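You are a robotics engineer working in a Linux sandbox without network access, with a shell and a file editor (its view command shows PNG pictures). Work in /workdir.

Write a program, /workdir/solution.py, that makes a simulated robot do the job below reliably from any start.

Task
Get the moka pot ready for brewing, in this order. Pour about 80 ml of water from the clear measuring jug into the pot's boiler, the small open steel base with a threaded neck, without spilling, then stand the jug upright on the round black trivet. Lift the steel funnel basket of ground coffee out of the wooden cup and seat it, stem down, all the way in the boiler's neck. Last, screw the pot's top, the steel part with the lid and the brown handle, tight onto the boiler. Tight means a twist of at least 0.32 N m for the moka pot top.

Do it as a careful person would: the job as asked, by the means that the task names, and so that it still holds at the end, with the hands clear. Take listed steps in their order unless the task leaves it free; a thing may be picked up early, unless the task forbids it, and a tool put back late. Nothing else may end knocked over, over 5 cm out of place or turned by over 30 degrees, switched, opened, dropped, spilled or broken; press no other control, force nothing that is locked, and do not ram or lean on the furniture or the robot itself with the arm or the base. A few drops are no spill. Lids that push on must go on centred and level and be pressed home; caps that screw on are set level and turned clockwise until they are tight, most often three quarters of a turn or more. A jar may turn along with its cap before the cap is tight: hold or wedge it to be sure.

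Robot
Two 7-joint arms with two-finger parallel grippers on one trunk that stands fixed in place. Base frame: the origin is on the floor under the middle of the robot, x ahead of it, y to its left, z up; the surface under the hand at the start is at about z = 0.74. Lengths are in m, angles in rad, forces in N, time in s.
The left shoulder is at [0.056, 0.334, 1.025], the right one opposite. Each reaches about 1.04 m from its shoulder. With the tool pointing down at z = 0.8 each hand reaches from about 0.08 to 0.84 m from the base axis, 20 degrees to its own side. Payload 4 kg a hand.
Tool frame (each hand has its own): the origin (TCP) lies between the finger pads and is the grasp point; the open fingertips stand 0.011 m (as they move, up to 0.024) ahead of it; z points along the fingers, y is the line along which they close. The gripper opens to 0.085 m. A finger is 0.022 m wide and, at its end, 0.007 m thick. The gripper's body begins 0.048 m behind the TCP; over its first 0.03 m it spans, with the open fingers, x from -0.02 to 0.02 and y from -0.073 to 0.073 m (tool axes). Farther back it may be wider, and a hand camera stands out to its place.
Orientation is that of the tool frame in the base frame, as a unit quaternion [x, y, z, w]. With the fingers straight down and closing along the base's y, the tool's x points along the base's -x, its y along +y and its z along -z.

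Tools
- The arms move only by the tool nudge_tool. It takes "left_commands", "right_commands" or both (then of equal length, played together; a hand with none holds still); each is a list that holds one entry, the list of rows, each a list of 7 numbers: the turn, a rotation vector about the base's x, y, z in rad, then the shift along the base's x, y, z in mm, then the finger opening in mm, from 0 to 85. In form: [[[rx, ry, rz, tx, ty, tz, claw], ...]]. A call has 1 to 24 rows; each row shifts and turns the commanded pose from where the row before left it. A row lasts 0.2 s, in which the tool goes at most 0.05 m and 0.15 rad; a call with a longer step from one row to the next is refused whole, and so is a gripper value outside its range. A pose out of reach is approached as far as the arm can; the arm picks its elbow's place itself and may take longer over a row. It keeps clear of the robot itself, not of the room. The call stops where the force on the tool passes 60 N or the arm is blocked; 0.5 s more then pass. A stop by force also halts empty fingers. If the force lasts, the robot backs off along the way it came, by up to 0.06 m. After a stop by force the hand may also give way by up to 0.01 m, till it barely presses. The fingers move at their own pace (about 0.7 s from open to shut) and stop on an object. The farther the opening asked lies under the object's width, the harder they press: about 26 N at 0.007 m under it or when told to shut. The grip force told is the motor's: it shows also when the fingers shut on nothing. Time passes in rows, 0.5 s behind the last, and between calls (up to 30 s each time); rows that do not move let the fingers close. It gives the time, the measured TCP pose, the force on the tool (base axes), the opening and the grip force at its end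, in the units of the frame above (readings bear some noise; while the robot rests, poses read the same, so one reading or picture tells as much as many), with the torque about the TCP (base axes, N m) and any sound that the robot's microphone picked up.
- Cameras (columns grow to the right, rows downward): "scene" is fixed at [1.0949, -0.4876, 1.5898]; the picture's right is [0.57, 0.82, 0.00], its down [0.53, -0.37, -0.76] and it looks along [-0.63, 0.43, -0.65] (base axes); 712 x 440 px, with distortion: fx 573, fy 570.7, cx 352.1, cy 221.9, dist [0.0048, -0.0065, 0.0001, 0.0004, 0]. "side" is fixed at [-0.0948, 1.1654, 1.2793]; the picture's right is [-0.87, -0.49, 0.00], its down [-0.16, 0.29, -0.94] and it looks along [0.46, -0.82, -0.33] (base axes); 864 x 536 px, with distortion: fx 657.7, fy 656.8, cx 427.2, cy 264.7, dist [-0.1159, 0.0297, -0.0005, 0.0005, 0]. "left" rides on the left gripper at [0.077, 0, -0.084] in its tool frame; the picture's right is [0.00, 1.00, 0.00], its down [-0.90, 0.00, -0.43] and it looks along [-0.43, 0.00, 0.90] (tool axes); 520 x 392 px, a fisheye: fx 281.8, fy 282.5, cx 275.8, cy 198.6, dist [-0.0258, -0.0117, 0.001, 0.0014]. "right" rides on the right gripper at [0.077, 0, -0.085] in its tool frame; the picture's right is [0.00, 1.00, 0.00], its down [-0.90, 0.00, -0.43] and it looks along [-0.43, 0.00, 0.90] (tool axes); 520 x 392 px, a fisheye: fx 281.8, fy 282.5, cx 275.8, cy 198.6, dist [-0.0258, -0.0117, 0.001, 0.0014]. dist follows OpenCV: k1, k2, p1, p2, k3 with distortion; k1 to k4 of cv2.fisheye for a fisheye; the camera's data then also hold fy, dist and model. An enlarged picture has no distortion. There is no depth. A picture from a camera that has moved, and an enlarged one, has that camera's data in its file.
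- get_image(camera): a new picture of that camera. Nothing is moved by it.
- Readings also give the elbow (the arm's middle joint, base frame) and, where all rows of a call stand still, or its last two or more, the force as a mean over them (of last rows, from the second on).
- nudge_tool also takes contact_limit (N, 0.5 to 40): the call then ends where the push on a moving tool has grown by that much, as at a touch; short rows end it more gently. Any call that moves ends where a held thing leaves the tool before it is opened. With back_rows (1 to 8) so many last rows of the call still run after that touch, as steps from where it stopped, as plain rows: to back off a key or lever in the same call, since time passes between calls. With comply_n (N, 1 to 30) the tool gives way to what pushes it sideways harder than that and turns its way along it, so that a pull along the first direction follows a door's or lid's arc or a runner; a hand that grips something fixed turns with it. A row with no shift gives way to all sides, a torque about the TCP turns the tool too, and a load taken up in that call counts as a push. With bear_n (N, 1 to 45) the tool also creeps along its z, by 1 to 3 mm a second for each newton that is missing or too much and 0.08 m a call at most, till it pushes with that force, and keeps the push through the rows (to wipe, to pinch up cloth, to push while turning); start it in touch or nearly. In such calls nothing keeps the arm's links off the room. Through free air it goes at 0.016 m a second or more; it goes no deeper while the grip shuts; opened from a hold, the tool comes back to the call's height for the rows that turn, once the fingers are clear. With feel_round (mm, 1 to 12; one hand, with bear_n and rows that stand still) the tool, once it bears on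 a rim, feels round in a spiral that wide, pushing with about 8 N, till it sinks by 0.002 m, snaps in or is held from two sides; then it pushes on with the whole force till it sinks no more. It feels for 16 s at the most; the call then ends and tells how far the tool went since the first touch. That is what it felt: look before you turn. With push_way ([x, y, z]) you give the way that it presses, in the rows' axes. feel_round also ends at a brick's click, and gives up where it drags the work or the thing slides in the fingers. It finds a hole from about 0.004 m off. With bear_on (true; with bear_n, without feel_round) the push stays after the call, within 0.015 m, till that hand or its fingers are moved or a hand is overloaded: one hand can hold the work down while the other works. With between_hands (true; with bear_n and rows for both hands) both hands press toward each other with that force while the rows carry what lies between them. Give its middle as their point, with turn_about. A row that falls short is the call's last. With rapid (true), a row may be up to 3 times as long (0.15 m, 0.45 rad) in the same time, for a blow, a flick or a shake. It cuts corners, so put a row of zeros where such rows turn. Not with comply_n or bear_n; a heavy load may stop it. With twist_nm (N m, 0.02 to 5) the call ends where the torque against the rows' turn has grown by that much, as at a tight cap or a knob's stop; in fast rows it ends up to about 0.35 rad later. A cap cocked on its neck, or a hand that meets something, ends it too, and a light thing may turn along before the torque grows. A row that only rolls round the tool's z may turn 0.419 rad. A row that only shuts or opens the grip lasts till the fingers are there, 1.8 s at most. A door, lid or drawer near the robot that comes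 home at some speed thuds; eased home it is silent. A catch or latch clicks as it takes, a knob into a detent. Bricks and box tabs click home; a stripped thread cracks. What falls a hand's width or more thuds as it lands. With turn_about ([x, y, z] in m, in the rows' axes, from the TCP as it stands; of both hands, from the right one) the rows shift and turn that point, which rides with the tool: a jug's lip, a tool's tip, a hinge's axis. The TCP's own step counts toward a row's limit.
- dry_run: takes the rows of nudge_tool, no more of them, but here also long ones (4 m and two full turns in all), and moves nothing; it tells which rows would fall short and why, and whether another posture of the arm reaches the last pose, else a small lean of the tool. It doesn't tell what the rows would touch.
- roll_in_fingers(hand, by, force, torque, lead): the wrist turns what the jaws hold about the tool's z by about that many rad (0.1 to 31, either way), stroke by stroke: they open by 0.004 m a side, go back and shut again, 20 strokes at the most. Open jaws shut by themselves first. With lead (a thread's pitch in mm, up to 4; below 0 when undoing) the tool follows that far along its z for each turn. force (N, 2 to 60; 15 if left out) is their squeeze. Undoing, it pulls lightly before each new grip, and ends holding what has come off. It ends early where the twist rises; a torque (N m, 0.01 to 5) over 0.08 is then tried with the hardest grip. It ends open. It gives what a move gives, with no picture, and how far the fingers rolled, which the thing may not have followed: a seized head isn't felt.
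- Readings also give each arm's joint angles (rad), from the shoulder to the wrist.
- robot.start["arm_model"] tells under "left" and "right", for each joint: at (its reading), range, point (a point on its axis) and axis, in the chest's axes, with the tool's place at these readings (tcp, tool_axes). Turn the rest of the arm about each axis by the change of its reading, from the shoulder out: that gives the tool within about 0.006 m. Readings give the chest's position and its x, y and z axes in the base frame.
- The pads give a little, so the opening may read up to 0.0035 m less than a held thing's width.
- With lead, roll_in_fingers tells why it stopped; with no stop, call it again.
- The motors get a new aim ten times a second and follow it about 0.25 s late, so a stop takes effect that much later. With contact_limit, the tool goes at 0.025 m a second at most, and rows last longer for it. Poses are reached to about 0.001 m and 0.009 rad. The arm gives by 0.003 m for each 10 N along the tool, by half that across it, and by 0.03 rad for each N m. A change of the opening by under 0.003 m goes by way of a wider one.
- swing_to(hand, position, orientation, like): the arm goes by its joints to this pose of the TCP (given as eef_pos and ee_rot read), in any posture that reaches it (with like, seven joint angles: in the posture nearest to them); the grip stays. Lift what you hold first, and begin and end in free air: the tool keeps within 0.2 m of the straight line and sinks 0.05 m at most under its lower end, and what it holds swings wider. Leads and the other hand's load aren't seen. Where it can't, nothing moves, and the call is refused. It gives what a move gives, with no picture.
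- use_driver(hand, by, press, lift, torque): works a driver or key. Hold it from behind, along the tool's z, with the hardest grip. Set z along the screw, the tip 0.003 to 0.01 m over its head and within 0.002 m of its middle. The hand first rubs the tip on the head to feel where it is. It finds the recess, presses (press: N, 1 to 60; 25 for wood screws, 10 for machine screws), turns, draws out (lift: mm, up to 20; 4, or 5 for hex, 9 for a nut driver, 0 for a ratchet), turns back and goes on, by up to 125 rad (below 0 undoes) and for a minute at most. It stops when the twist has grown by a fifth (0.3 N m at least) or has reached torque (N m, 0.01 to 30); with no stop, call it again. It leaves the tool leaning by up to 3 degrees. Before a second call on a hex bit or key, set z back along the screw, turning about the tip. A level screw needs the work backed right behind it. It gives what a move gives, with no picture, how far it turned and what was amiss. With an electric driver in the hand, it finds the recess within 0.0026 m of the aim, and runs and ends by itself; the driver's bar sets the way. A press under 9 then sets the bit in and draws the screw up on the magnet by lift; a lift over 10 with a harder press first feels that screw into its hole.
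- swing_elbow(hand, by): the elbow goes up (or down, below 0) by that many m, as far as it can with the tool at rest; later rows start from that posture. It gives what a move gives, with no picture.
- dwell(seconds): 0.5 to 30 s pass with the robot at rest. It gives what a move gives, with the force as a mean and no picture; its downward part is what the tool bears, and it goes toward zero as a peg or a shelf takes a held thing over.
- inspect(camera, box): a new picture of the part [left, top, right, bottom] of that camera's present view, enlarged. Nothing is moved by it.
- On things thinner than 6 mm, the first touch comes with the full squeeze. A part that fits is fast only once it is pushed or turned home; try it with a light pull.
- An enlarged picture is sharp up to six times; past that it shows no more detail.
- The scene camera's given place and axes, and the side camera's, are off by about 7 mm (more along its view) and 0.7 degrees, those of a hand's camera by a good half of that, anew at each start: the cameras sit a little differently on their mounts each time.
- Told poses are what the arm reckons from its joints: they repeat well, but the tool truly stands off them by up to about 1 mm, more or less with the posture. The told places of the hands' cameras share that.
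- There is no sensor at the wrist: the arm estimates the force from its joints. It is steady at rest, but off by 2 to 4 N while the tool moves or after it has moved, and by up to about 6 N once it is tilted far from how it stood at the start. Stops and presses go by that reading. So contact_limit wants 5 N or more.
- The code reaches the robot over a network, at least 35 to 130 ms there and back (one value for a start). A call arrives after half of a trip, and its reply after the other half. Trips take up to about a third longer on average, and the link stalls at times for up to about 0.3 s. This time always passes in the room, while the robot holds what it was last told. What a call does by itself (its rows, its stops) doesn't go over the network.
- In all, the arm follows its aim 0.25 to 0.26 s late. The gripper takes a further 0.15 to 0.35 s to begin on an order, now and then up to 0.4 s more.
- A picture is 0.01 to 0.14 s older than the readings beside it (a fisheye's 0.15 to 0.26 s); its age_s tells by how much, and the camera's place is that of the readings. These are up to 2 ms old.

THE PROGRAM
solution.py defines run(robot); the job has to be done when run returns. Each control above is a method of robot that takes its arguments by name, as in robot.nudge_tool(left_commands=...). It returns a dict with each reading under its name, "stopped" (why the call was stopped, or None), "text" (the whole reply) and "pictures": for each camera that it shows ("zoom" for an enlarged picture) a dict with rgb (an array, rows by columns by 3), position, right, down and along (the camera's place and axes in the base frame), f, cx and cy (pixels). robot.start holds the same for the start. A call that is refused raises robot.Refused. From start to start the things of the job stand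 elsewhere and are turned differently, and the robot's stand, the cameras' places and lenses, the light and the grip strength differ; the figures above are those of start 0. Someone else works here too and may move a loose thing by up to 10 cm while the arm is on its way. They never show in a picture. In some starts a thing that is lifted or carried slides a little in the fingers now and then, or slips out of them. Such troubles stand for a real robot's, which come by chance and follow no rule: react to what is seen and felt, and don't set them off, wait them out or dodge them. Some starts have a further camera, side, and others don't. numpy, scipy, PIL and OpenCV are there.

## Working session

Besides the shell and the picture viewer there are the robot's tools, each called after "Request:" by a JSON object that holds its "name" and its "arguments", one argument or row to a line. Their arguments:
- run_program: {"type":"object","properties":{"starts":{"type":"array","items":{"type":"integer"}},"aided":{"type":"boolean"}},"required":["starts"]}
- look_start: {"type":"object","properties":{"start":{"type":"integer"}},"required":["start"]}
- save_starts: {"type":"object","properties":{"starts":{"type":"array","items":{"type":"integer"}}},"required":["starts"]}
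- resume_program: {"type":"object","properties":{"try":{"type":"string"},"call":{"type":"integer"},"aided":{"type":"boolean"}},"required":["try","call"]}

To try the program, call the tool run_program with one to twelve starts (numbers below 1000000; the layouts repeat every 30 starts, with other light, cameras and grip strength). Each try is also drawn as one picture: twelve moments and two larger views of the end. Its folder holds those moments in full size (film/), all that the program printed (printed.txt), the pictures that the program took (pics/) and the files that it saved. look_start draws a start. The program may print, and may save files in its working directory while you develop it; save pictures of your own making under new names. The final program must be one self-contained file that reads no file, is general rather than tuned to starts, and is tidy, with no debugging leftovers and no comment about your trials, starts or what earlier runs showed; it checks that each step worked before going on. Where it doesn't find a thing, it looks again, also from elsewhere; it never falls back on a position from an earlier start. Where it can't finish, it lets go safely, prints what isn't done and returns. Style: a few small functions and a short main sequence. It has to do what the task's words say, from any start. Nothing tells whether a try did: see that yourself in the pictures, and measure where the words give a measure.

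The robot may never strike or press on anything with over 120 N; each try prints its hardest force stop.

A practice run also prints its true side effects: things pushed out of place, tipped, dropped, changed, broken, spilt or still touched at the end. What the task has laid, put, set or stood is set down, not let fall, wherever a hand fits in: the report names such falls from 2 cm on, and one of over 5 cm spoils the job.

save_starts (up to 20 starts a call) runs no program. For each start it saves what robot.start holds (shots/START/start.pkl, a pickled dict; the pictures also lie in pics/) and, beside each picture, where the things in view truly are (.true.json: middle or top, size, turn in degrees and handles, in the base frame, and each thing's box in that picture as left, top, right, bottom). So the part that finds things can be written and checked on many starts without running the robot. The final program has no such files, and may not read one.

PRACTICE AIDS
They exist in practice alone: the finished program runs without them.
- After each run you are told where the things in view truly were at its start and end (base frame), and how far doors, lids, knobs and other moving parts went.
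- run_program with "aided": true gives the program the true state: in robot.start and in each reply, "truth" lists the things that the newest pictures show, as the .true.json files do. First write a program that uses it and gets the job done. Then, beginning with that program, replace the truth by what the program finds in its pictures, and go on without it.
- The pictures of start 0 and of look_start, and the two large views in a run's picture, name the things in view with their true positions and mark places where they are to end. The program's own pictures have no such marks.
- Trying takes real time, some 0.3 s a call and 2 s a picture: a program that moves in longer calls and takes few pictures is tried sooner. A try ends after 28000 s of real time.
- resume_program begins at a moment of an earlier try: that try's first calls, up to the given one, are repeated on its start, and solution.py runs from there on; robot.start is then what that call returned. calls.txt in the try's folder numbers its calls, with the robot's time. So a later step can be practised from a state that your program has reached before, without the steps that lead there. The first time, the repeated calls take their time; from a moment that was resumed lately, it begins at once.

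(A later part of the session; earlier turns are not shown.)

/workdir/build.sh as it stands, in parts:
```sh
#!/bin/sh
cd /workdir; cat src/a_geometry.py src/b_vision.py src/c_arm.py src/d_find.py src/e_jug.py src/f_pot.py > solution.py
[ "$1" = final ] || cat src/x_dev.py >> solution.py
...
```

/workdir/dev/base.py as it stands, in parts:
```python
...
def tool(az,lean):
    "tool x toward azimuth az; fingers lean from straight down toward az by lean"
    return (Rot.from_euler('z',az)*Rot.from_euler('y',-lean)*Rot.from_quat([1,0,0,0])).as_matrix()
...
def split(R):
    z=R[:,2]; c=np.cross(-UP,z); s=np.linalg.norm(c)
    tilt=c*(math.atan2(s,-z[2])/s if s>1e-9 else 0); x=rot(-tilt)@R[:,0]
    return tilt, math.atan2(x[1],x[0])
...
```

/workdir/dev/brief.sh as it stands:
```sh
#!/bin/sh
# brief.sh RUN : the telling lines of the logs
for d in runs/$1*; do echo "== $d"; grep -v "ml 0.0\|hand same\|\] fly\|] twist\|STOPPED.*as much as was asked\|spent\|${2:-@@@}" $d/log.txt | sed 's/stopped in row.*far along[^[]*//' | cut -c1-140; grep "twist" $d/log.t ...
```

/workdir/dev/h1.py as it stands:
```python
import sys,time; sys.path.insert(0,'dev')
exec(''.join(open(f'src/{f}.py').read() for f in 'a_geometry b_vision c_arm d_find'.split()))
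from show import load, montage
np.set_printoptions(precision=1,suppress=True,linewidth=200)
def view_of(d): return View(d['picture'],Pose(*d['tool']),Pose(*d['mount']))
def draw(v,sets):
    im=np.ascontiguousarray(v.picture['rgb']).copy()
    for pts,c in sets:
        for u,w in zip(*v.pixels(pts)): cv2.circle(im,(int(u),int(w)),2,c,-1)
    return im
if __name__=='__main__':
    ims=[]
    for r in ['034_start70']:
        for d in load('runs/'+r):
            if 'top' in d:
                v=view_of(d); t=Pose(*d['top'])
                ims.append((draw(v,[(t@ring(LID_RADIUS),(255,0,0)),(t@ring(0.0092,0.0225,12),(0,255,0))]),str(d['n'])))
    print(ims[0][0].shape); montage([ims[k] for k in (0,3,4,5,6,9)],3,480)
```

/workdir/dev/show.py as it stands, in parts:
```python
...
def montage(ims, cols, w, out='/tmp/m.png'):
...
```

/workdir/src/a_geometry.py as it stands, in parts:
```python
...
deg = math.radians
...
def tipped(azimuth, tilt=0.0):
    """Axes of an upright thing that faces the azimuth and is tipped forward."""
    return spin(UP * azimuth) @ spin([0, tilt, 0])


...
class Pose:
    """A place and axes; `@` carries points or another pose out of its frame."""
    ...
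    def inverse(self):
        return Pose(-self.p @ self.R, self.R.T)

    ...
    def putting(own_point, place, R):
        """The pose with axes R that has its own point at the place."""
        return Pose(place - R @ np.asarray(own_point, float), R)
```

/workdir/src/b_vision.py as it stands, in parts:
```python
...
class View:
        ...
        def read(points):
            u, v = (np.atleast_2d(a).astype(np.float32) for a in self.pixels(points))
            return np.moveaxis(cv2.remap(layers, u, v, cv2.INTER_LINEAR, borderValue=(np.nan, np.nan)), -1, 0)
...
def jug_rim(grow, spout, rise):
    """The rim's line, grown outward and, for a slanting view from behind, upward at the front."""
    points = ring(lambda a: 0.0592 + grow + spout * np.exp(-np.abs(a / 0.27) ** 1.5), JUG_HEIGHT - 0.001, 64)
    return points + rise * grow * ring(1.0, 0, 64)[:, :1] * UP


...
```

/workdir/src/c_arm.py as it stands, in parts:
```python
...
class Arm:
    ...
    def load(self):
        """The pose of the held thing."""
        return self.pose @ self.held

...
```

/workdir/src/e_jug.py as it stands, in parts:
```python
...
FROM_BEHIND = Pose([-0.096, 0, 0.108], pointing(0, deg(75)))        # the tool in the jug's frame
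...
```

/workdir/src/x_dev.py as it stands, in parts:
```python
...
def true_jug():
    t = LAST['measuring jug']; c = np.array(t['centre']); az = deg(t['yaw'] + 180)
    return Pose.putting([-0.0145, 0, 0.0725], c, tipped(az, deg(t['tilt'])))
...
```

```bash
cd /workdir; dev/brief.sh 035 "confirm\|mount" | cut -c1-150
```

```text
== runs/035_start32
[36] ==== step True clock 74.8 wall 88
[57] ==== step True clock 120.6 wall 138
[78] jug in hand NEW 0 0.35 sag 6.4 [-2.4  0.6 -1.4] tilt 36.3 true 37 lip err [-2.1  3.1 -0. ] used [-2.1  3.1 -0. ]
[83] carry r [0.932 0.   ] [ 0.513 -0.126  0.933] strain 0.77 [-0.1  0.6  0.   1.9 -1.1  1.1  2.3] [-0.2  0.6 -0.2  1.9 -1.   1.   2.3] t 17
[84] PRINT Setback: cannot make out the jug in the hand [0.22, 0.09]
[89] carry r [0.933 0.   ] [ 0.47  -0.163  0.933] strain 0.8 [-0.2  0.6  0.   2.  -1.1  1.1  2.4] [-0.3  0.6 -0.2  2.  -1.   1.   2.4] t 181
[90]   ! STOPPED right nudge_tool stopped in row 16 (right hand): touch
[116] jug in hand NEW 0 0.35 sag 3.0 [-1.3  1.2 -1.7] tilt 32.7 true 33 lip err [-3.5  2.5  0.6] used [-3.5  2.5  0.6]
[122] carry r [0.932 0.   ] [ 0.513 -0.125  0.932] strain 0.74 [-0.   0.6  0.   1.8 -1.1  1.   2.3] [-0.2  0.6 -0.2  1.9 -1.   0.9  2.2] t 2
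[123] jug in hand NEW 0 0.29 sag 6.4 [ 0.1 -1.4 -3. ] tilt 33.5 true 33 lip err [-1.5  2.   0.6] used [-1.5  2.   0.6]
[128] jug in hand NEW 1 0.44 sag 16.5 [-0.6  0.2 -3.4] tilt 60.0 true 56 lip err [-1.6 -4.1 -5.7] used [-1.6 -4.1 -5.7]
[132] jug in hand NEW 1 0.4 sag 10.0 [-2.9  0.3  6.2] tilt 45.4 true 48 lip err [-0.3  1.9  0.3] used [-0.3  1.9  0.3]
[134]   ml 13.6 0.77 t 251.4
[136]   ml 12.7 0.77 t 252.6
[140]   ml 12.7 0.77 t 253.9
[143] jug in hand NEW 1 0.41 sag 15.3 [-0.9  0.8 -2.9] tilt 57.0 true 54 lip err [ 0.9 -3.2 -5.4] used [ 0.9 -3.2 -5.4]
[145]   ml 13.6 0.77 t 257.4
[148] jug in hand NEW 1 0.43 sag 9.3 [-3.3  0.3  7.5] tilt 47.2 true 51 lip err [-0.1  2.7  3. ] used [-0.1  2.7  3. ]
[150]   ml 12.7 0.77 t 259.9
[153] jug in hand NEW 1 0.49 sag 15.9 [-1.1  0.5 -3.3] tilt 57.4 true 54 lip err [-0.1 -3.2 -5.6] used [-0.1 -3.2 -5.6]
[155]   ml 13.6 0.77 t 263.3
[159] PRINT Setback: cannot make out the jug in the hand [0.31, 0.11]
[162] jug in hand NEW 0 0.36 sag 15.4 [-7.7 -0.3  1.2] tilt 29.7 true 30 lip err [-0.   6.  -1.8] used [-0.   6.  -1.8]
[168] carry r [0.953 0.   ] [ 0.514 -0.129  0.938] strain 0.82 [-0.1  0.7  0.   1.9 -1.2  1.2  2.5] [-0.3  0.7 -0.3  1.9 -1.1  1.   2.4] t 2
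[169] PRINT Setback: cannot make out the jug in the hand [0.19, 0.04]
[174] carry r [0.937 0.   ] [ 0.473 -0.165  0.938] strain 0.85 [-0.2  0.6  0.   2.  -1.2  1.2  2.6] [-0.4  0.7 -0.3  2.  -1.1  1.1  2.5] t 2
[201] PRINT Setback: the jug has slid far in the fingers [0.07, 0.72]
[206]   ! STOPPED right nudge_tool stopped in row 14 (right hand): the held thing left the tool
[206] PRINT Setback: the right hand does not get where it should (stopped in row 14 (right hand): the held thing left the tool; the commande
[242] carry r [0.932 0.   ] [ 0.514 -0.123  0.933] strain 0.72 [-0.   0.6  0.   1.8 -1.   1.   2.2] [-0.3  0.6 -0.4  1.8 -0.8  0.9  2.1] t 4
[243] jug in hand NEW 0 0.33 sag 0.1 [-8.7  2.2  4.2] tilt 30.2 true 31 lip err [ 2.9  7.4 -7. ] used [ 2.9  7.4 -7. ]
[245]   ml 13.6 0.78 t 418.5
[249] PRINT Setback: cannot make out the jug in the hand [0.32, 0.08]
[258] carry r [0.938 0.   ] [ 0.511 -0.129  0.941] strain 0.71 [-0.   0.5  0.   1.8 -1.   1.   2.2] [-0.3  0.6 -0.4  1.8 -0.8  0.9  2.1] t 4
[261]   ml 13.6 0.78 t 433.9
[265] PRINT Setback: cannot make out the jug in the hand [0.34, 0.09]
[274] carry r [0.938 0.   ] [ 0.511 -0.128  0.941] strain 0.71 [-0.   0.5  0.   1.8 -1.   1.   2.2] [-0.3  0.6 -0.4  1.8 -0.8  0.9  2.1] t 4
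[277]   ml 12.7 0.78 t 449.4
[281] PRINT Setback: cannot make out the jug in the hand [0.34, 0.09]
[281] ==== step False clock 457.8 wall 1016
[288] carry r [0.938 0.12 ] [ 0.477 -0.085  0.941] strain 0.72 [ 0.1  0.5  0.   1.9 -1.1  0.9  2.2] [-0.2  0.5 -0.4  1.9 -0.9  0.8  2. ] t 4
[294] PRINT Not done: pouring the water, standing the jug on the trivet, putting the funnel into the boiler, seating the funnel, screwing th

== runs/035_start40
[36] ==== step True clock 76.2 wall 100
[55] ==== step True clock 113.3 wall 148
[81] carry r [0.933 0.   ] [ 0.337 -0.324  0.933] strain 0.88 [-0.5  0.5  0.   2.  -0.5  1.3  2.7] [-0.9  0.5 -0.5  2.  -0.3  1.2  2.4] t 16
[98] jug in hand NEW 1 0.34 sag -1.5 [-3.5  0.2  2.5] tilt 53.7 true 56 lip err [-2.5  3.4  0.6] used [-2.5  3.4  0.6]
[120]   ml 27.2 0.61 t 187.1
[122]   ml 42.7 0.6 t 188.8
[124]   ml 49.9 0.58 t 189.9
[126]   ml 55.4 0.62 t 191.1
[128]   ml 66.3 0.61 t 192.2
[130]   ml 69.9 0.57 t 193.5
[132]   ml 66.3 0.6 t 194.6
[136]   ml 66.3 0.59 t 196.0
[140]   ml 73.5 0.62 t 197.5
[142]   ml 79.0 0.6 t 199.2
[144]   ml 79.9 0.67 t 203.1
[144] PRINT The boiler holds about 80 ml of water.
[144] ==== step True clock 203.1 wall 587
[148] carry r [0.934 0.   ] [ 0.337 -0.326  0.937] strain 0.87 [-0.5  0.5  0.   2.  -0.5  1.3  2.7] [-0.9  0.5 -0.5  2.  -0.4  1.2  2.4] t 2
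[153] carry r [0.962 0.   ] [0.479 0.367 0.951] strain 0.59 [ 1.   0.9  0.   1.1 -0.4  0.5  0.6] [ 1.   0.9  0.1  1.1 -0.6  0.5  0.7] t 219.
[154] sure trivet 0.47 [-1.1 -0.2  0. ]
[155] jug in hand NEW 0 0.71 sag 1.8 [-2.3  0.3  1.3] tilt 33.5 true 34 lip err [-0.4  1.5 -0.5] used [-0.4  1.5 -0.5]
[164] ==== step True clock 237.2 wall 681
[173] sure funnel 0.83 [ 0.6 -0.1 -0.1]
[177] funnel in hand 0.78 [-2.4  0.  15. ] [ 0.929  0.112 -0.352] tilt 1.2 true 2 err [-0.3 -0.9 -1. ]
[179]   ! STOPPED right nudge_tool stopped in row 13 (right hand): the held thing left the tool
[179]   at [306.2  41.1 124.4] [ 2. -2. -3.] [0.27 0.1  0.29] 0.0
[179]   > ['heard: thud']
[179] PRINT Setback: the right hand does not get where it should (stopped in row 13 (right hand): the held thing left the tool; the commande
[203] PRINT Setback: could not find the funnel None
[226] PRINT Setback: could not find the funnel None
[248] PRINT Setback: could not find the funnel None
[271] PRINT Setback: could not find the funnel None
[293] PRINT Setback: could not find the funnel None
[315] PRINT Setback: could not find the funnel None
[339] PRINT Setback: could not find the funnel None
[339] ==== step False clock 660.2 wall 1359
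[345] PRINT Not done: putting the funnel into the boiler, seating the funnel, screwing the top on

== runs/035_start47
[37] ==== step True clock 76.9 wall 103
[58] ==== step True clock 115.3 wall 153
[78] jug in hand NEW 0 0.36 sag 4.1 [-10.1   2.5   5. ] tilt 34.1 true 35 lip err [-1.   8.1 -7.6] used [-1.   8.1 -7.6]
[83] carry r [0.932 0.   ] [ 0.455 -0.363  0.942] strain 0.82 [-0.6  0.7  0.   1.6 -0.7  1.5  2.5] [-0.8  0.7 -0.3  1.6 -0.5  1.4  2.4] t 17
[84] PRINT Setback: the jug has slid far in the fingers [0.06, 0.33]
[89] carry r [0.943 0.   ] [ 0.412 -0.321  0.969] strain 0.83 [-0.5  0.5  0.   1.8 -0.7  1.4  2.5] [-0.8  0.6 -0.3  1.8 -0.6  1.3  2.4] t 17
[90]   ! STOPPED right nudge_tool stopped in row 11 (right hand): touch
[91]   ! STOPPED right nudge_tool stopped in row 10 (right hand): touch
[92]   ! STOPPED right nudge_tool stopped in row 10 (right hand): touch
[120] jug in hand NEW 0 0.58 sag 4.6 [-4.3  0.5  1.3] tilt 34.9 true 36 lip err [-0.   3.3  0. ] used [-0.   3.3  0. ]
[126] carry r [0.933 0.   ] [ 0.456 -0.36   0.936] strain 0.82 [-0.6  0.7  0.   1.6 -0.7  1.5  2.5] [-0.8  0.7 -0.3  1.6 -0.5  1.4  2.4] t 2
[160]   ml 27.2 0.71 t 250.1
[162]   ml 20.9 0.69 t 251.7
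[166]   ml 29.1 0.68 t 252.7
[168]   ml 42.7 0.67 t 254.3
[170]   ml 47.2 0.68 t 255.4
[172]   ml 51.8 0.67 t 256.6
[174]   ml 51.8 0.66 t 257.7
[178]   ml 67.2 0.65 t 258.8
[180]   ml 68.1 0.66 t 260.4
[184]   ml 78.1 0.64 t 261.4
[186]   ml 84.4 0.69 t 265.8
[186] PRINT The boiler holds about 84 ml of water.
[186] ==== step True clock 265.8 wall 790
[190] carry r [0.932 0.   ] [ 0.456 -0.36   0.936] strain 0.82 [-0.6  0.7  0.   1.6 -0.7  1.5  2.5] [-0.8  0.7 -0.3  1.6 -0.5  1.4  2.4] t 2
[191] jug in hand NEW 0 0.56 sag 8.1 [-6.   0.8  1.8] tilt 33.6 true 34 lip err [ 0.5  3.3 -0.6] used [ 0.5  3.3 -0.6]
[195] carry r [1.016 0.   ] [0.428 0.452 0.951] strain 0.64 [ 1.1  1.   0.   1.1 -0.7  0.3  0.9] [ 1.1  0.9 -0.   1.1 -0.8  0.3  0.9] t 285.
[196] sure trivet 0.39 [ 0.4 -0.2  0. ]
[206] ==== step True clock 304.4 wall 887
[215] sure funnel 0.83 [ 0.1 -0.9  0. ]
[219] funnel in hand 0.8 [-2.5  0.4 15.2] [ 0.927  0.129 -0.352] tilt 0.5 true 1 err [ 0.9  0.1 -1.4]
[222] carry r [ 0.934 -0.12 ] [ 0.409 -0.238  0.884] strain 0.7 [-0.6  0.8  0.   2.3  1.9 -1.2  0.1] [-0.6  0.8 -0.   2.3  1.9 -1.2  0.1] t 
[224] funnel in hand 0.85 [-2.8  0.5 15.2] [ 0.925  0.126 -0.36 ] tilt 0.3 true 1 err [ 0.4  1.3 -2. ]
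[226]   at [ 0.2 -0.4 42.3] [1. 3. 0.] [ 0.06  0.21 -0.03] 0.0535
[227] funnel in hand 0.84 [-4.   0.8 14.7] [ 0.909  0.173 -0.38 ] tilt 3.2 true 3 err [ 0.8  0.7 -1.1]
[228]   at [ 0.3  0.5 14.5] [2. 2. 7.] [0.62 0.36 0.25] 0.0535
[230] ==== step True clock 343.2 wall 976
[232] seated? 0.87 [-0.7 -2.5  0.5] 0.5 [0.435, -0.11, 0.775] 0
[232] ==== step True clock 344.1 wall 980
[240] sure top 0.78 [0.4 0.2 0. ]
[246] carry r [0.837 0.   ] [ 0.534 -0.16   0.837] strain 0.43 [0.3 0.7 0.  1.6 0.  0.9 1.3] [ 0.3  0.7 -0.   1.6  0.   0.9  1.3] t 367.1
[251]   ! STOPPED right nudge_tool stopped in row 9 (right hand): touch
[251]   at [ 1.2 -0.2 91.6] [ 0.  0. -0.] [0.21 0.17 0.05] 0.0804
[252]   at [ 1.5 -0.1 91.4] [ 0. -1.  9.] [0.12 0.27 0.07] 0.0804
[254]   ! STOPPED right nudge_tool stopped in row 3 (right hand): it sank and bears again, or is held from two sides
[254]   at [ 0.9  2.5 81.6] [ 0. -0. -0.] [ 0.29  0.04 -0.09] 0.0804
[254]   > ['the right tool went since the first touch: [-0.0006, 0.0025, -0.0098]']
[274] sure top 0.83 [0.1 0.6 0. ]
[286] ==== step True clock 439.6 wall 1271
[293] PRINT The moka pot is ready.
0.0:-0.05 0.4:0.07 0.8:0.01 1.2:0.08 1.6:0.06 2.0:0.0 2.4:0.18 2.8:-0.05 3.2:0.04 3.6:0.05 4.0:0.03 4.4:0.14 4.8:0.15 5.2:0.07 5.6:0.19 6.0:0.39 6.4:0
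```

```bash
cd /workdir; cat > dev/j1.py <<'EOF'
from h1 import *
exec(open('src/e_jug.py').read())
def true_jug(d):
    t=d['truth']['measuring jug']; return Pose.putting([-0.0145,0,0.0725],np.array(t['centre']),tipped(deg(t['yaw']+180),deg(t['tilt'])))
if __name__=='__main__':
  ims=[]
  for a in sys.argv[1:]:
    r,ns=a.split(':'); ns=[int(n) for n in ns.split(',')]
    for d in load('runs/'+r):
        if d['n'] in ns:
            v=view_of(d); t=true_jug(d); h=v.tool.inverse()@t
            sag=-Rotation.from_matrix((h.inverse()@FROM_BEHIND.inverse()).R).as_rotvec(degrees=True)[1]
            ims.append((draw(v,[(t@jug_rim(0,0.0125,0)[::4],(255,0,0))]),f"{r[-2:]}:{d['n']} tilt {d['truth']['measuring jug']['tilt']}"+(f" sag {sag:.0f} {(h.inverse().p-FROM_BEHIND.p)*1000}" if d['side']=='right' else '')))
  montage(ims,4,390)
EOF
python dev/j1.py 035_start32:78,84,127,128,131,132,201 035_start47:78,84,120 035_start40:97,98
```

```text
(no output)
```

View /tmp/m.png

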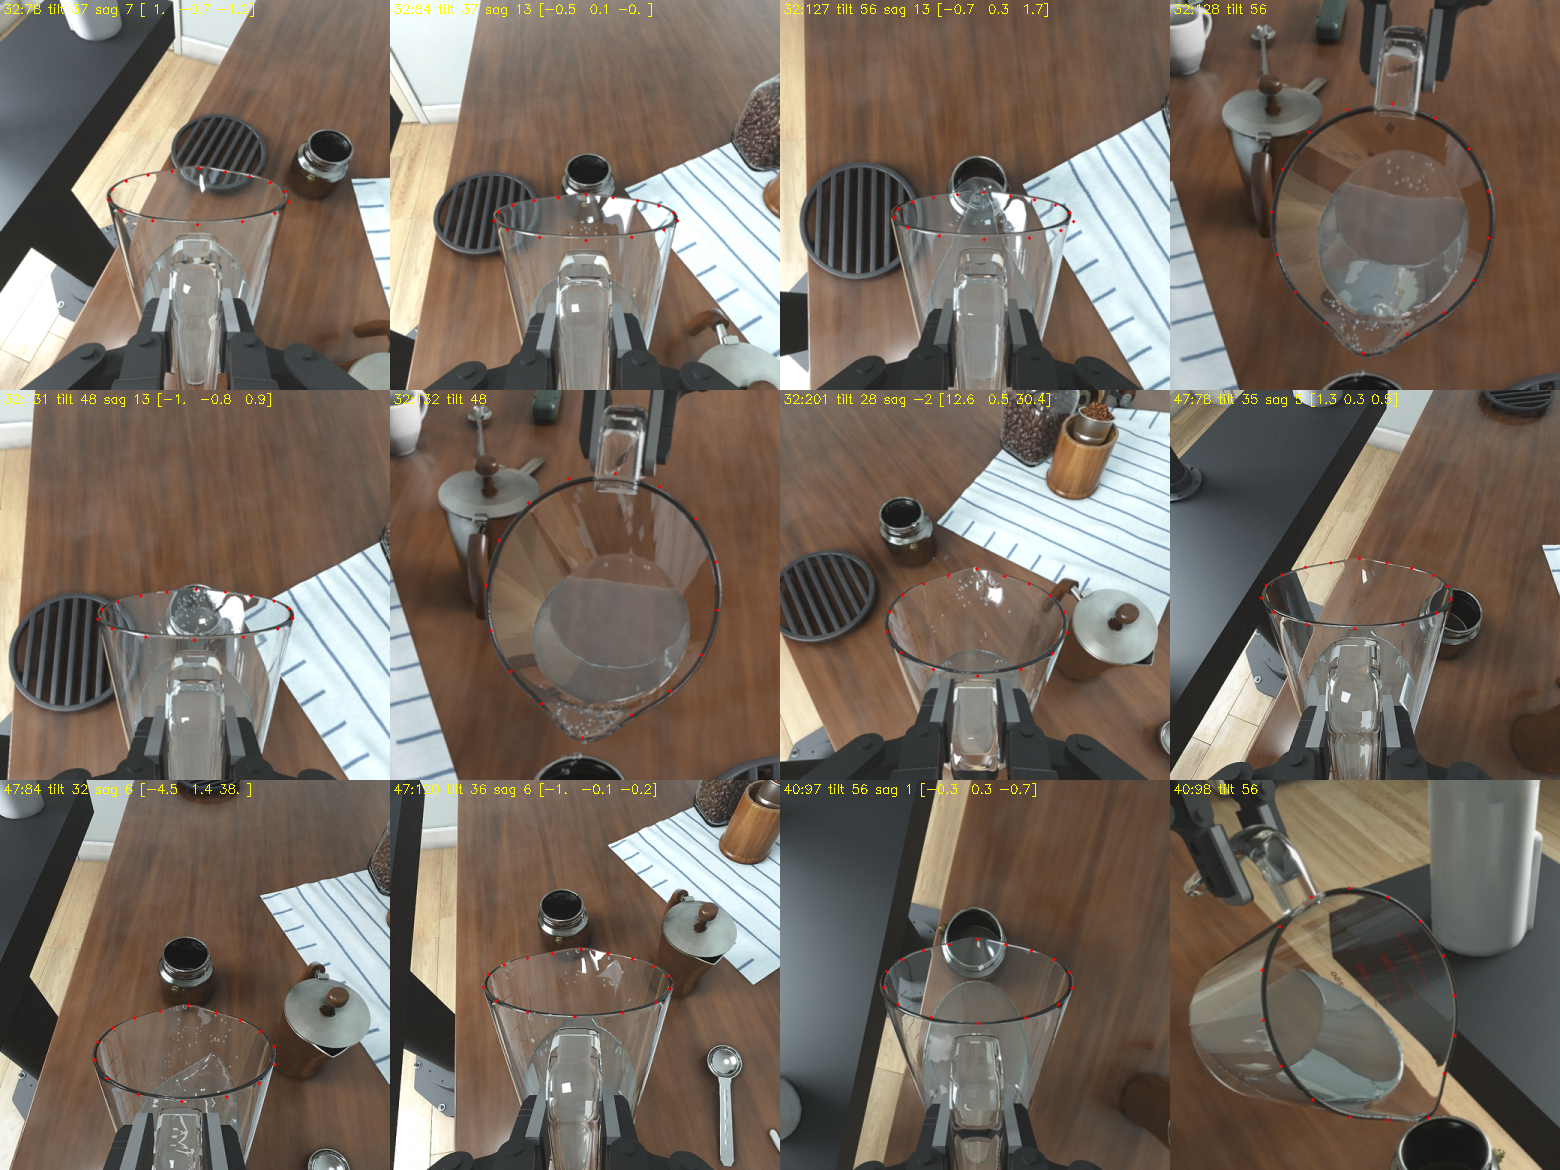

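```bash
cd /workdir && cat build.sh && wc -l src/*.py && cat src/a_geometry.py src/b_vision.py
```

```text
#!/bin/sh
cd /workdir; cat src/a_geometry.py src/b_vision.py src/c_arm.py src/d_find.py src/e_jug.py src/f_pot.py > solution.py
[ "$1" = final ] || cat src/x_dev.py >> solution.py
python -m pyflakes solution.py 2>/dev/null; python -m py_compile solution.py
   82 src/a_geometry.py
  210 src/b_vision.py
  227 src/c_arm.py
  170 src/d_find.py
  241 src/e_jug.py
  347 src/f_pot.py
   93 src/x_dev.py
 1370 total
import math
from collections import namedtuple

import cv2
import numpy as np
from scipy.optimize import least_squares
from scipy.spatial.transform import Rotation

UP = np.array([0.0, 0.0, 1.0])
deg = math.radians
norm = np.linalg.norm


class Setback(Exception):
    """A step did not work out."""


# ---------------------------------------------------------------- geometry

def spin(vector):
    return Rotation.from_rotvec(vector).as_matrix()


def wrap(angle):
    return (angle + math.pi) % math.tau - math.pi


def heading(azimuth):
    return np.array([math.cos(azimuth), math.sin(azimuth), 0.0])


def bearing(vector):
    return math.atan2(vector[1], vector[0])


def at_height(point, z):
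    return np.array([point[0], point[1], z])


def nearby(*distances):
    """Level shifts: none, and by each distance in eight ways."""
    return [np.zeros(3)] + [far * heading(way * math.pi / 4) for far in distances for way in range(8)]


def tipped(azimuth, tilt=0.0):
    """Axes of an upright thing that faces the azimuth and is tipped forward."""
    return spin(UP * azimuth) @ spin([0, tilt, 0])


def pointing(azimuth, lean=0.0):
    """Tool axes: camera side toward the azimuth, fingers leaning that way from straight down."""
    return tipped(azimuth, -lean) @ np.diag([1.0, -1.0, -1.0])


class Pose:
    """A place and axes; `@` carries points or another pose out of its frame."""

    def __init__(self, p=(0, 0, 0), R=np.eye(3)):
        self.p, self.R = np.array(p, float), np.array(R, float)

    def __matmul__(self, other):
        if isinstance(other, Pose):
            return Pose(self @ other.p, self.R @ other.R)
        return np.asarray(other, float) @ self.R.T + self.p

    def __add__(self, shift):
        return Pose(self.p + shift, self.R)

    def tilt(self):
        return math.acos(np.clip(self.R[2, 2], -1, 1))

    def upright(self, place):
        """An upright pose at the place that faces the same way."""
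        return Pose(place, tipped(bearing(self.R[:, 0])))

    def inverse(self):
        return Pose(-self.p @ self.R, self.R.T)

    @staticmethod
    def putting(own_point, place, R):
        """The pose with axes R that has its own point at the place."""
        return Pose(place - R @ np.asarray(own_point, float), R)


# ---------------------------------------------------------------- pictures

EYE = np.array([0.077, 0.0, -0.0845])       # a hand camera's place and line of sight, tool frame
GAZE = np.array([-0.4307, 0.0, 0.9025])
DROOP = math.atan2(-GAZE[0], GAZE[2])


class View:
    """A hand camera's picture as brightness and warmth (red against blue), read at points in space."""

    def __init__(self, picture, tool, mount=Pose()):
        axes = np.array([picture["right"], picture["down"], picture["along"]]).T
        self.picture, self.tool = picture, tool
        self.told = tool.inverse() @ Pose(picture["position"], Rotation.from_matrix(axes).as_matrix())
        self.pose = tool @ self.told @ mount
        rgb = picture["rgb"].astype(np.float32) + 6
        self.layers = np.dstack([np.log(rgb.mean(2)), (rgb[..., 0] - rgb[..., 2]) / rgb.sum(2)])

    def pixels(self, points):
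        lens = self.picture
        x, y, z = np.moveaxis((self.pose.inverse() @ points).astype(np.float32), -1, 0)
        if lens.get("model") == "fisheye":
            off = np.hypot(x, y) + 1e-9
            angle = np.arctan2(off, z)
            scale = angle * np.polyval([*lens["dist"][::-1], 1], angle ** 2) / off
        else:
            scale = 1 / np.maximum(z, 1e-3)
        return lens["cx"] + lens["f"] * x * scale, lens["cy"] + lens.get("fy", lens["f"]) * y * scale

    def reader(self, near, grain):
        """A function from points to (brightness, warmth), smoothed to the grain; NaN outside."""
        layers = cv2.GaussianBlur(self.layers, (0, 0),
                                  max(0.3, 0.4 * grain * self.picture["f"] / norm(near - self.pose.p)))

        def read(points):
            u, v = (np.atleast_2d(a).astype(np.float32) for a in self.pixels(points))
            return np.moveaxis(cv2.remap(layers, u, v, cv2.INTER_LINEAR, borderValue=(np.nan, np.nan)), -1, 0)
        return read


def ring(radius, z=0.0, count=32):
    angles = np.linspace(-math.pi, math.pi, count, endpoint=False)
    radii = radius(angles) if callable(radius) else radius
    return np.stack([radii * np.cos(angles), radii * np.sin(angles), np.full(count, z)], -1)


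def sure(lead, scale):
    """How clearly, from -1 to 1, the leads of each candidate are above zero."""
    return np.nan_to_num(np.tanh(lead / scale)).mean(-1)


def rate(views, match, base, offsets, grain, pivot=(0, 0, 0)):
    """How well the pictures match a thing at each offset (shift, turn about the pivot) from base."""
    scores = np.zeros(len(offsets))
    for view in views:
        read = view.reader(base.p, grain)
        for first in range(0, len(offsets), 4000):
            part = offsets[first:first + 4000]
            turns = (base.R @ spin(part[:, 3:])).transpose(0, 2, 1)
            places = (base @ (part[:, :3] + pivot))[:, None]
            scores[first:first + 4000] += match(lambda points: read((points - pivot) @ turns + places), grain)
    return scores / len(views)


def lattice(counts, steps):
    axes = [np.arange(-count, count + 1) * step for count, step in zip(counts, steps)]
    return np.stack(np.meshgrid(*axes, indexing="ij"), -1).reshape(-1, 6)


def fit(views, match, base, spans, grain=0.002, lever=0.05, pivot=(0, 0, 0)):
    """The best matching pose about the spans (x, y, z, then turns) round base, and its score."""
    spans, best, pivot = np.array(spans, float), np.zeros(6), np.array(pivot, float)
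    units = np.array([1, 1, 1, 1 / lever, 1 / lever, 1 / lever])
    counts, step = np.ceil(spans / (grain * units)), grain
    for _ in range(12):
        offsets = best + lattice(counts, step * units)
        scores = rate(views, match, base, offsets, max(step, 0.0006), pivot)
        moved, best = np.abs((offsets[scores.argmax()] - best) / units).max(), offsets[scores.argmax()]
        if moved < (counts.max() - 0.5) * step:
            step /= 2
        if step < 0.0001:
            break
        counts = (spans > 0) * 2
    return base @ Pose.putting(pivot, best[:3] + pivot, spin(best[3:])), scores.max()


def true_mount(views, necks):
    """How a camera sits off its told pose, from where it saw the boiler's neck in several views."""
    rays = [view.pose.inverse() @ neck for view, neck in zip(views, necks)]

    def misfit(guess):
        mount, neck = Pose(guess[:3], spin(guess[3:6])), [*guess[6:], TABLE + BOILER_HEIGHT]
        misses = [np.cross((view.tool @ view.told @ mount).inverse() @ neck, ray / norm(ray))
                  for view, ray in zip(views, rays)]
        return np.r_[np.ravel(misses) / 0.0005, guess[:3] / 0.003, guess[3:6] / 0.006]
    result = least_squares(misfit, np.r_[np.zeros(6), necks[0][:2]], x_scale=0.001)
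    return Pose(result.x[:3], spin(result.x[3:6])), np.abs(result.fun[:-6]).max() * 0.0005


# ---------------------------------------------------------------- the things and how they look
# Each match takes `see` (points in the thing's frame -> brightness, warmth) and the grain in metres.

TABLE, NEAR_EDGE = 0.74, 0.27         # the table's height, and the least x at which a thing is well on it
NECK_RADIUS, BOILER_HEIGHT = 0.026, 0.0615
TRIVET_RADIUS, TRIVET_HEIGHT = 0.072, 0.014
LID_RADIUS, LID_HEIGHT = 0.0408, 0.092
FLANGE_RADII = (0.0244, 0.0274)
JUG_HEIGHT = 0.145
WATER_RADIUS = 0.034


def match_neck(see, grain):
    """The boiler's bright rim round its darker inside; origin in the middle of the rim."""
    return sure(see(ring(NECK_RADIUS + grain))[0] - see(ring(NECK_RADIUS - grain))[0], 0.9)


def match_boiler(see, grain):
    inside, shoulder = see(ring(0.014, 0, 12)), see(ring(0.032, -0.016, 12))
    table = see(ring(0.06, -BOILER_HEIGHT, 12))
    return (3 * match_neck(see, grain) + sure(table[1] - inside[1], 0.06)
            + sure(shoulder[0] - inside[0], 0.5) + sure(table[0] - inside[0] + 0.2, 0.3)) / 6


def match_trivet(see, grain):
    """A colourless slatted disc on the wood; origin in the middle of its top."""
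    edge, table = (see(ring(TRIVET_RADIUS + side * (grain + 0.001), -0.003)) for side in (-1, 1))
    slats = see(ring(0.045))
    return np.minimum(sure(table[1] - edge[1] + 0.1 * (table[0] - edge[0]), 0.08),
                      0.6 + 0.4 * sure(0.1 - slats[1], 0.04))


def match_lid(see, grain):
    """A round steel lid; origin in the middle of its edge."""
    inner, outer = see(ring(LID_RADIUS - grain)), see(ring(LID_RADIUS + grain))
    return sure(np.abs(inner[0] - outer[0]) + 3 * (outer[1] - inner[1]), 0.6)


def match_top(see, grain):
    knob, steel = see(ring(0.0065, 0.024, 16)), see(ring(0.029, 0.003, 16))
    return (2 * match_lid(see, grain) + sure(knob[1] - steel[1], 0.08) + sure(0.07 - steel[1], 0.04)) / 4


def match_held_top(see, grain):
    """The lid and its dark knob as the camera of the hand that holds it sees them, x toward that camera."""
    inner, outer = (see(ring(0.0092 + side * grain, 0, 16) @ tipped(0, deg(56)).T + 0.0225 * UP) for side in (-1, 1))
    return (2 * match_lid(see, grain) + sure(outer[0] - inner[0], 0.4)) / 3


def match_top_handle(see, grain):
    """The top's steel arm and brown handle along its x, the spout opposite."""
    def stands_out(points, aside):
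        points = np.array(points)
        return see(points), (see(points + [0, aside, 0]) + see(points - [0, aside, 0])) / 2
    arm, beside_arm = stands_out([[x, 0, -0.001] for x in (0.044, 0.047, 0.05, 0.053)], 0.009)
    grip, beside_grip = stands_out([[x, 0, -0.004] for x in (0.06, 0.063, 0.066, 0.069)], 0.013)
    spout, beside_spout = stands_out([[x, 0, -0.003] for x in (-0.043, -0.045)], 0.02)
    return (sure(beside_arm[1] - arm[1], 0.1) + sure(0.07 - arm[1], 0.04) + sure(grip[1] - 0.07, 0.04)
            + sure(grip[1] - beside_grip[1], 0.1) + sure(beside_spout[0] - spout[0], 0.5)) / 5


def match_jar(see, grain):
    """A jar's plain bright lid; origin in the middle of its top."""
    inner, outer, middle = see(ring(0.042 - grain)), see(ring(0.046 + grain)), see(ring(0.02))
    return np.minimum(sure(inner[0] - outer[0], 0.3), sure(0.05 - middle[1], 0.03))


def match_funnel(see, grain):
    """A steel flange round brown grounds; origin in the middle of the flange."""
    low, high = FLANGE_RADII
    inset = min(grain, (high - low) / 2)
    within, inner, outer, beyond = (see(ring(r, 0, 40)) for r in (low - grain, low + inset, high - inset, high + grain))
    grounds = see(ring(0.014, 0, 40))
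    edges = (2 * sure(inner[0] - within[0], 0.7) + sure(np.abs(outer[0] - beyond[0]), 0.5)) / 3
    return np.minimum(edges, sure(grounds[1] - inner[1] - 0.08, 0.05))


def jug_rim(grow, spout, rise):
    """The rim's line, grown outward and, for a slanting view from behind, upward at the front."""
    points = ring(lambda a: 0.0592 + grow + spout * np.exp(-np.abs(a / 0.27) ** 1.5), JUG_HEIGHT - 0.001, 64)
    return points + rise * grow * ring(1.0, 0, 64)[:, :1] * UP


def match_rim(see, grain, spout=0.0125, rise=0.0):
    """The jug's rim, a dark and colourless line; origin under the jug's axis, x toward the spout."""
    wide = 0.0012 + 1.5 * grain
    line, inner, outer = (np.tensordot([1, 3], see(jug_rim(grow, spout, rise)), 1) for grow in (0, -wide, wide))
    return sure(np.minimum(inner, outer) - line, 0.3)


def match_rim_from_behind(see, grain):
    return match_rim(see, grain, rise=1.0)


def match_jug(see, grain):
    water, table = see(ring(0.044, 0.033, 16)), see(ring(0.064, 0.033, 16))
    return (2 * match_rim(see, grain, 0) + sure(table[1] - water[1], 0.08)) / 3


def water_level(view, neck):
    """The water's height over the table, from its far edge against the boiler's dark wall; 0 where none shows."""
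    eye, heights = view.pose.p, np.arange(0.004, 0.046, 0.00025)
    arc = ring(WATER_RADIUS, 0, 160)[50:111] @ tipped(bearing(neck - eye)).T
    edges = at_height(neck, TABLE) + arc + heights[:, None, None] * UP
    in_mouth = eye + (edges - eye) * (neck[2] - eye[2]) / (edges[..., 2:] - eye[2])
    hidden = norm(in_mouth - neck, axis=-1) > NECK_RADIUS - 0.0015
    profile = np.ma.median(np.ma.array(view.reader(neck, 0.0006)(edges)[0], mask=hidden), axis=1).filled(np.nan)
    steps = np.nan_to_num(np.correlate(profile, np.repeat([0.1, 0, -0.1], [10, 1, 10]), "valid"))
    return heights[steps.argmax() + 10] if steps.max() > 0.3 and steps.argmax() > 2 else 0.0
```

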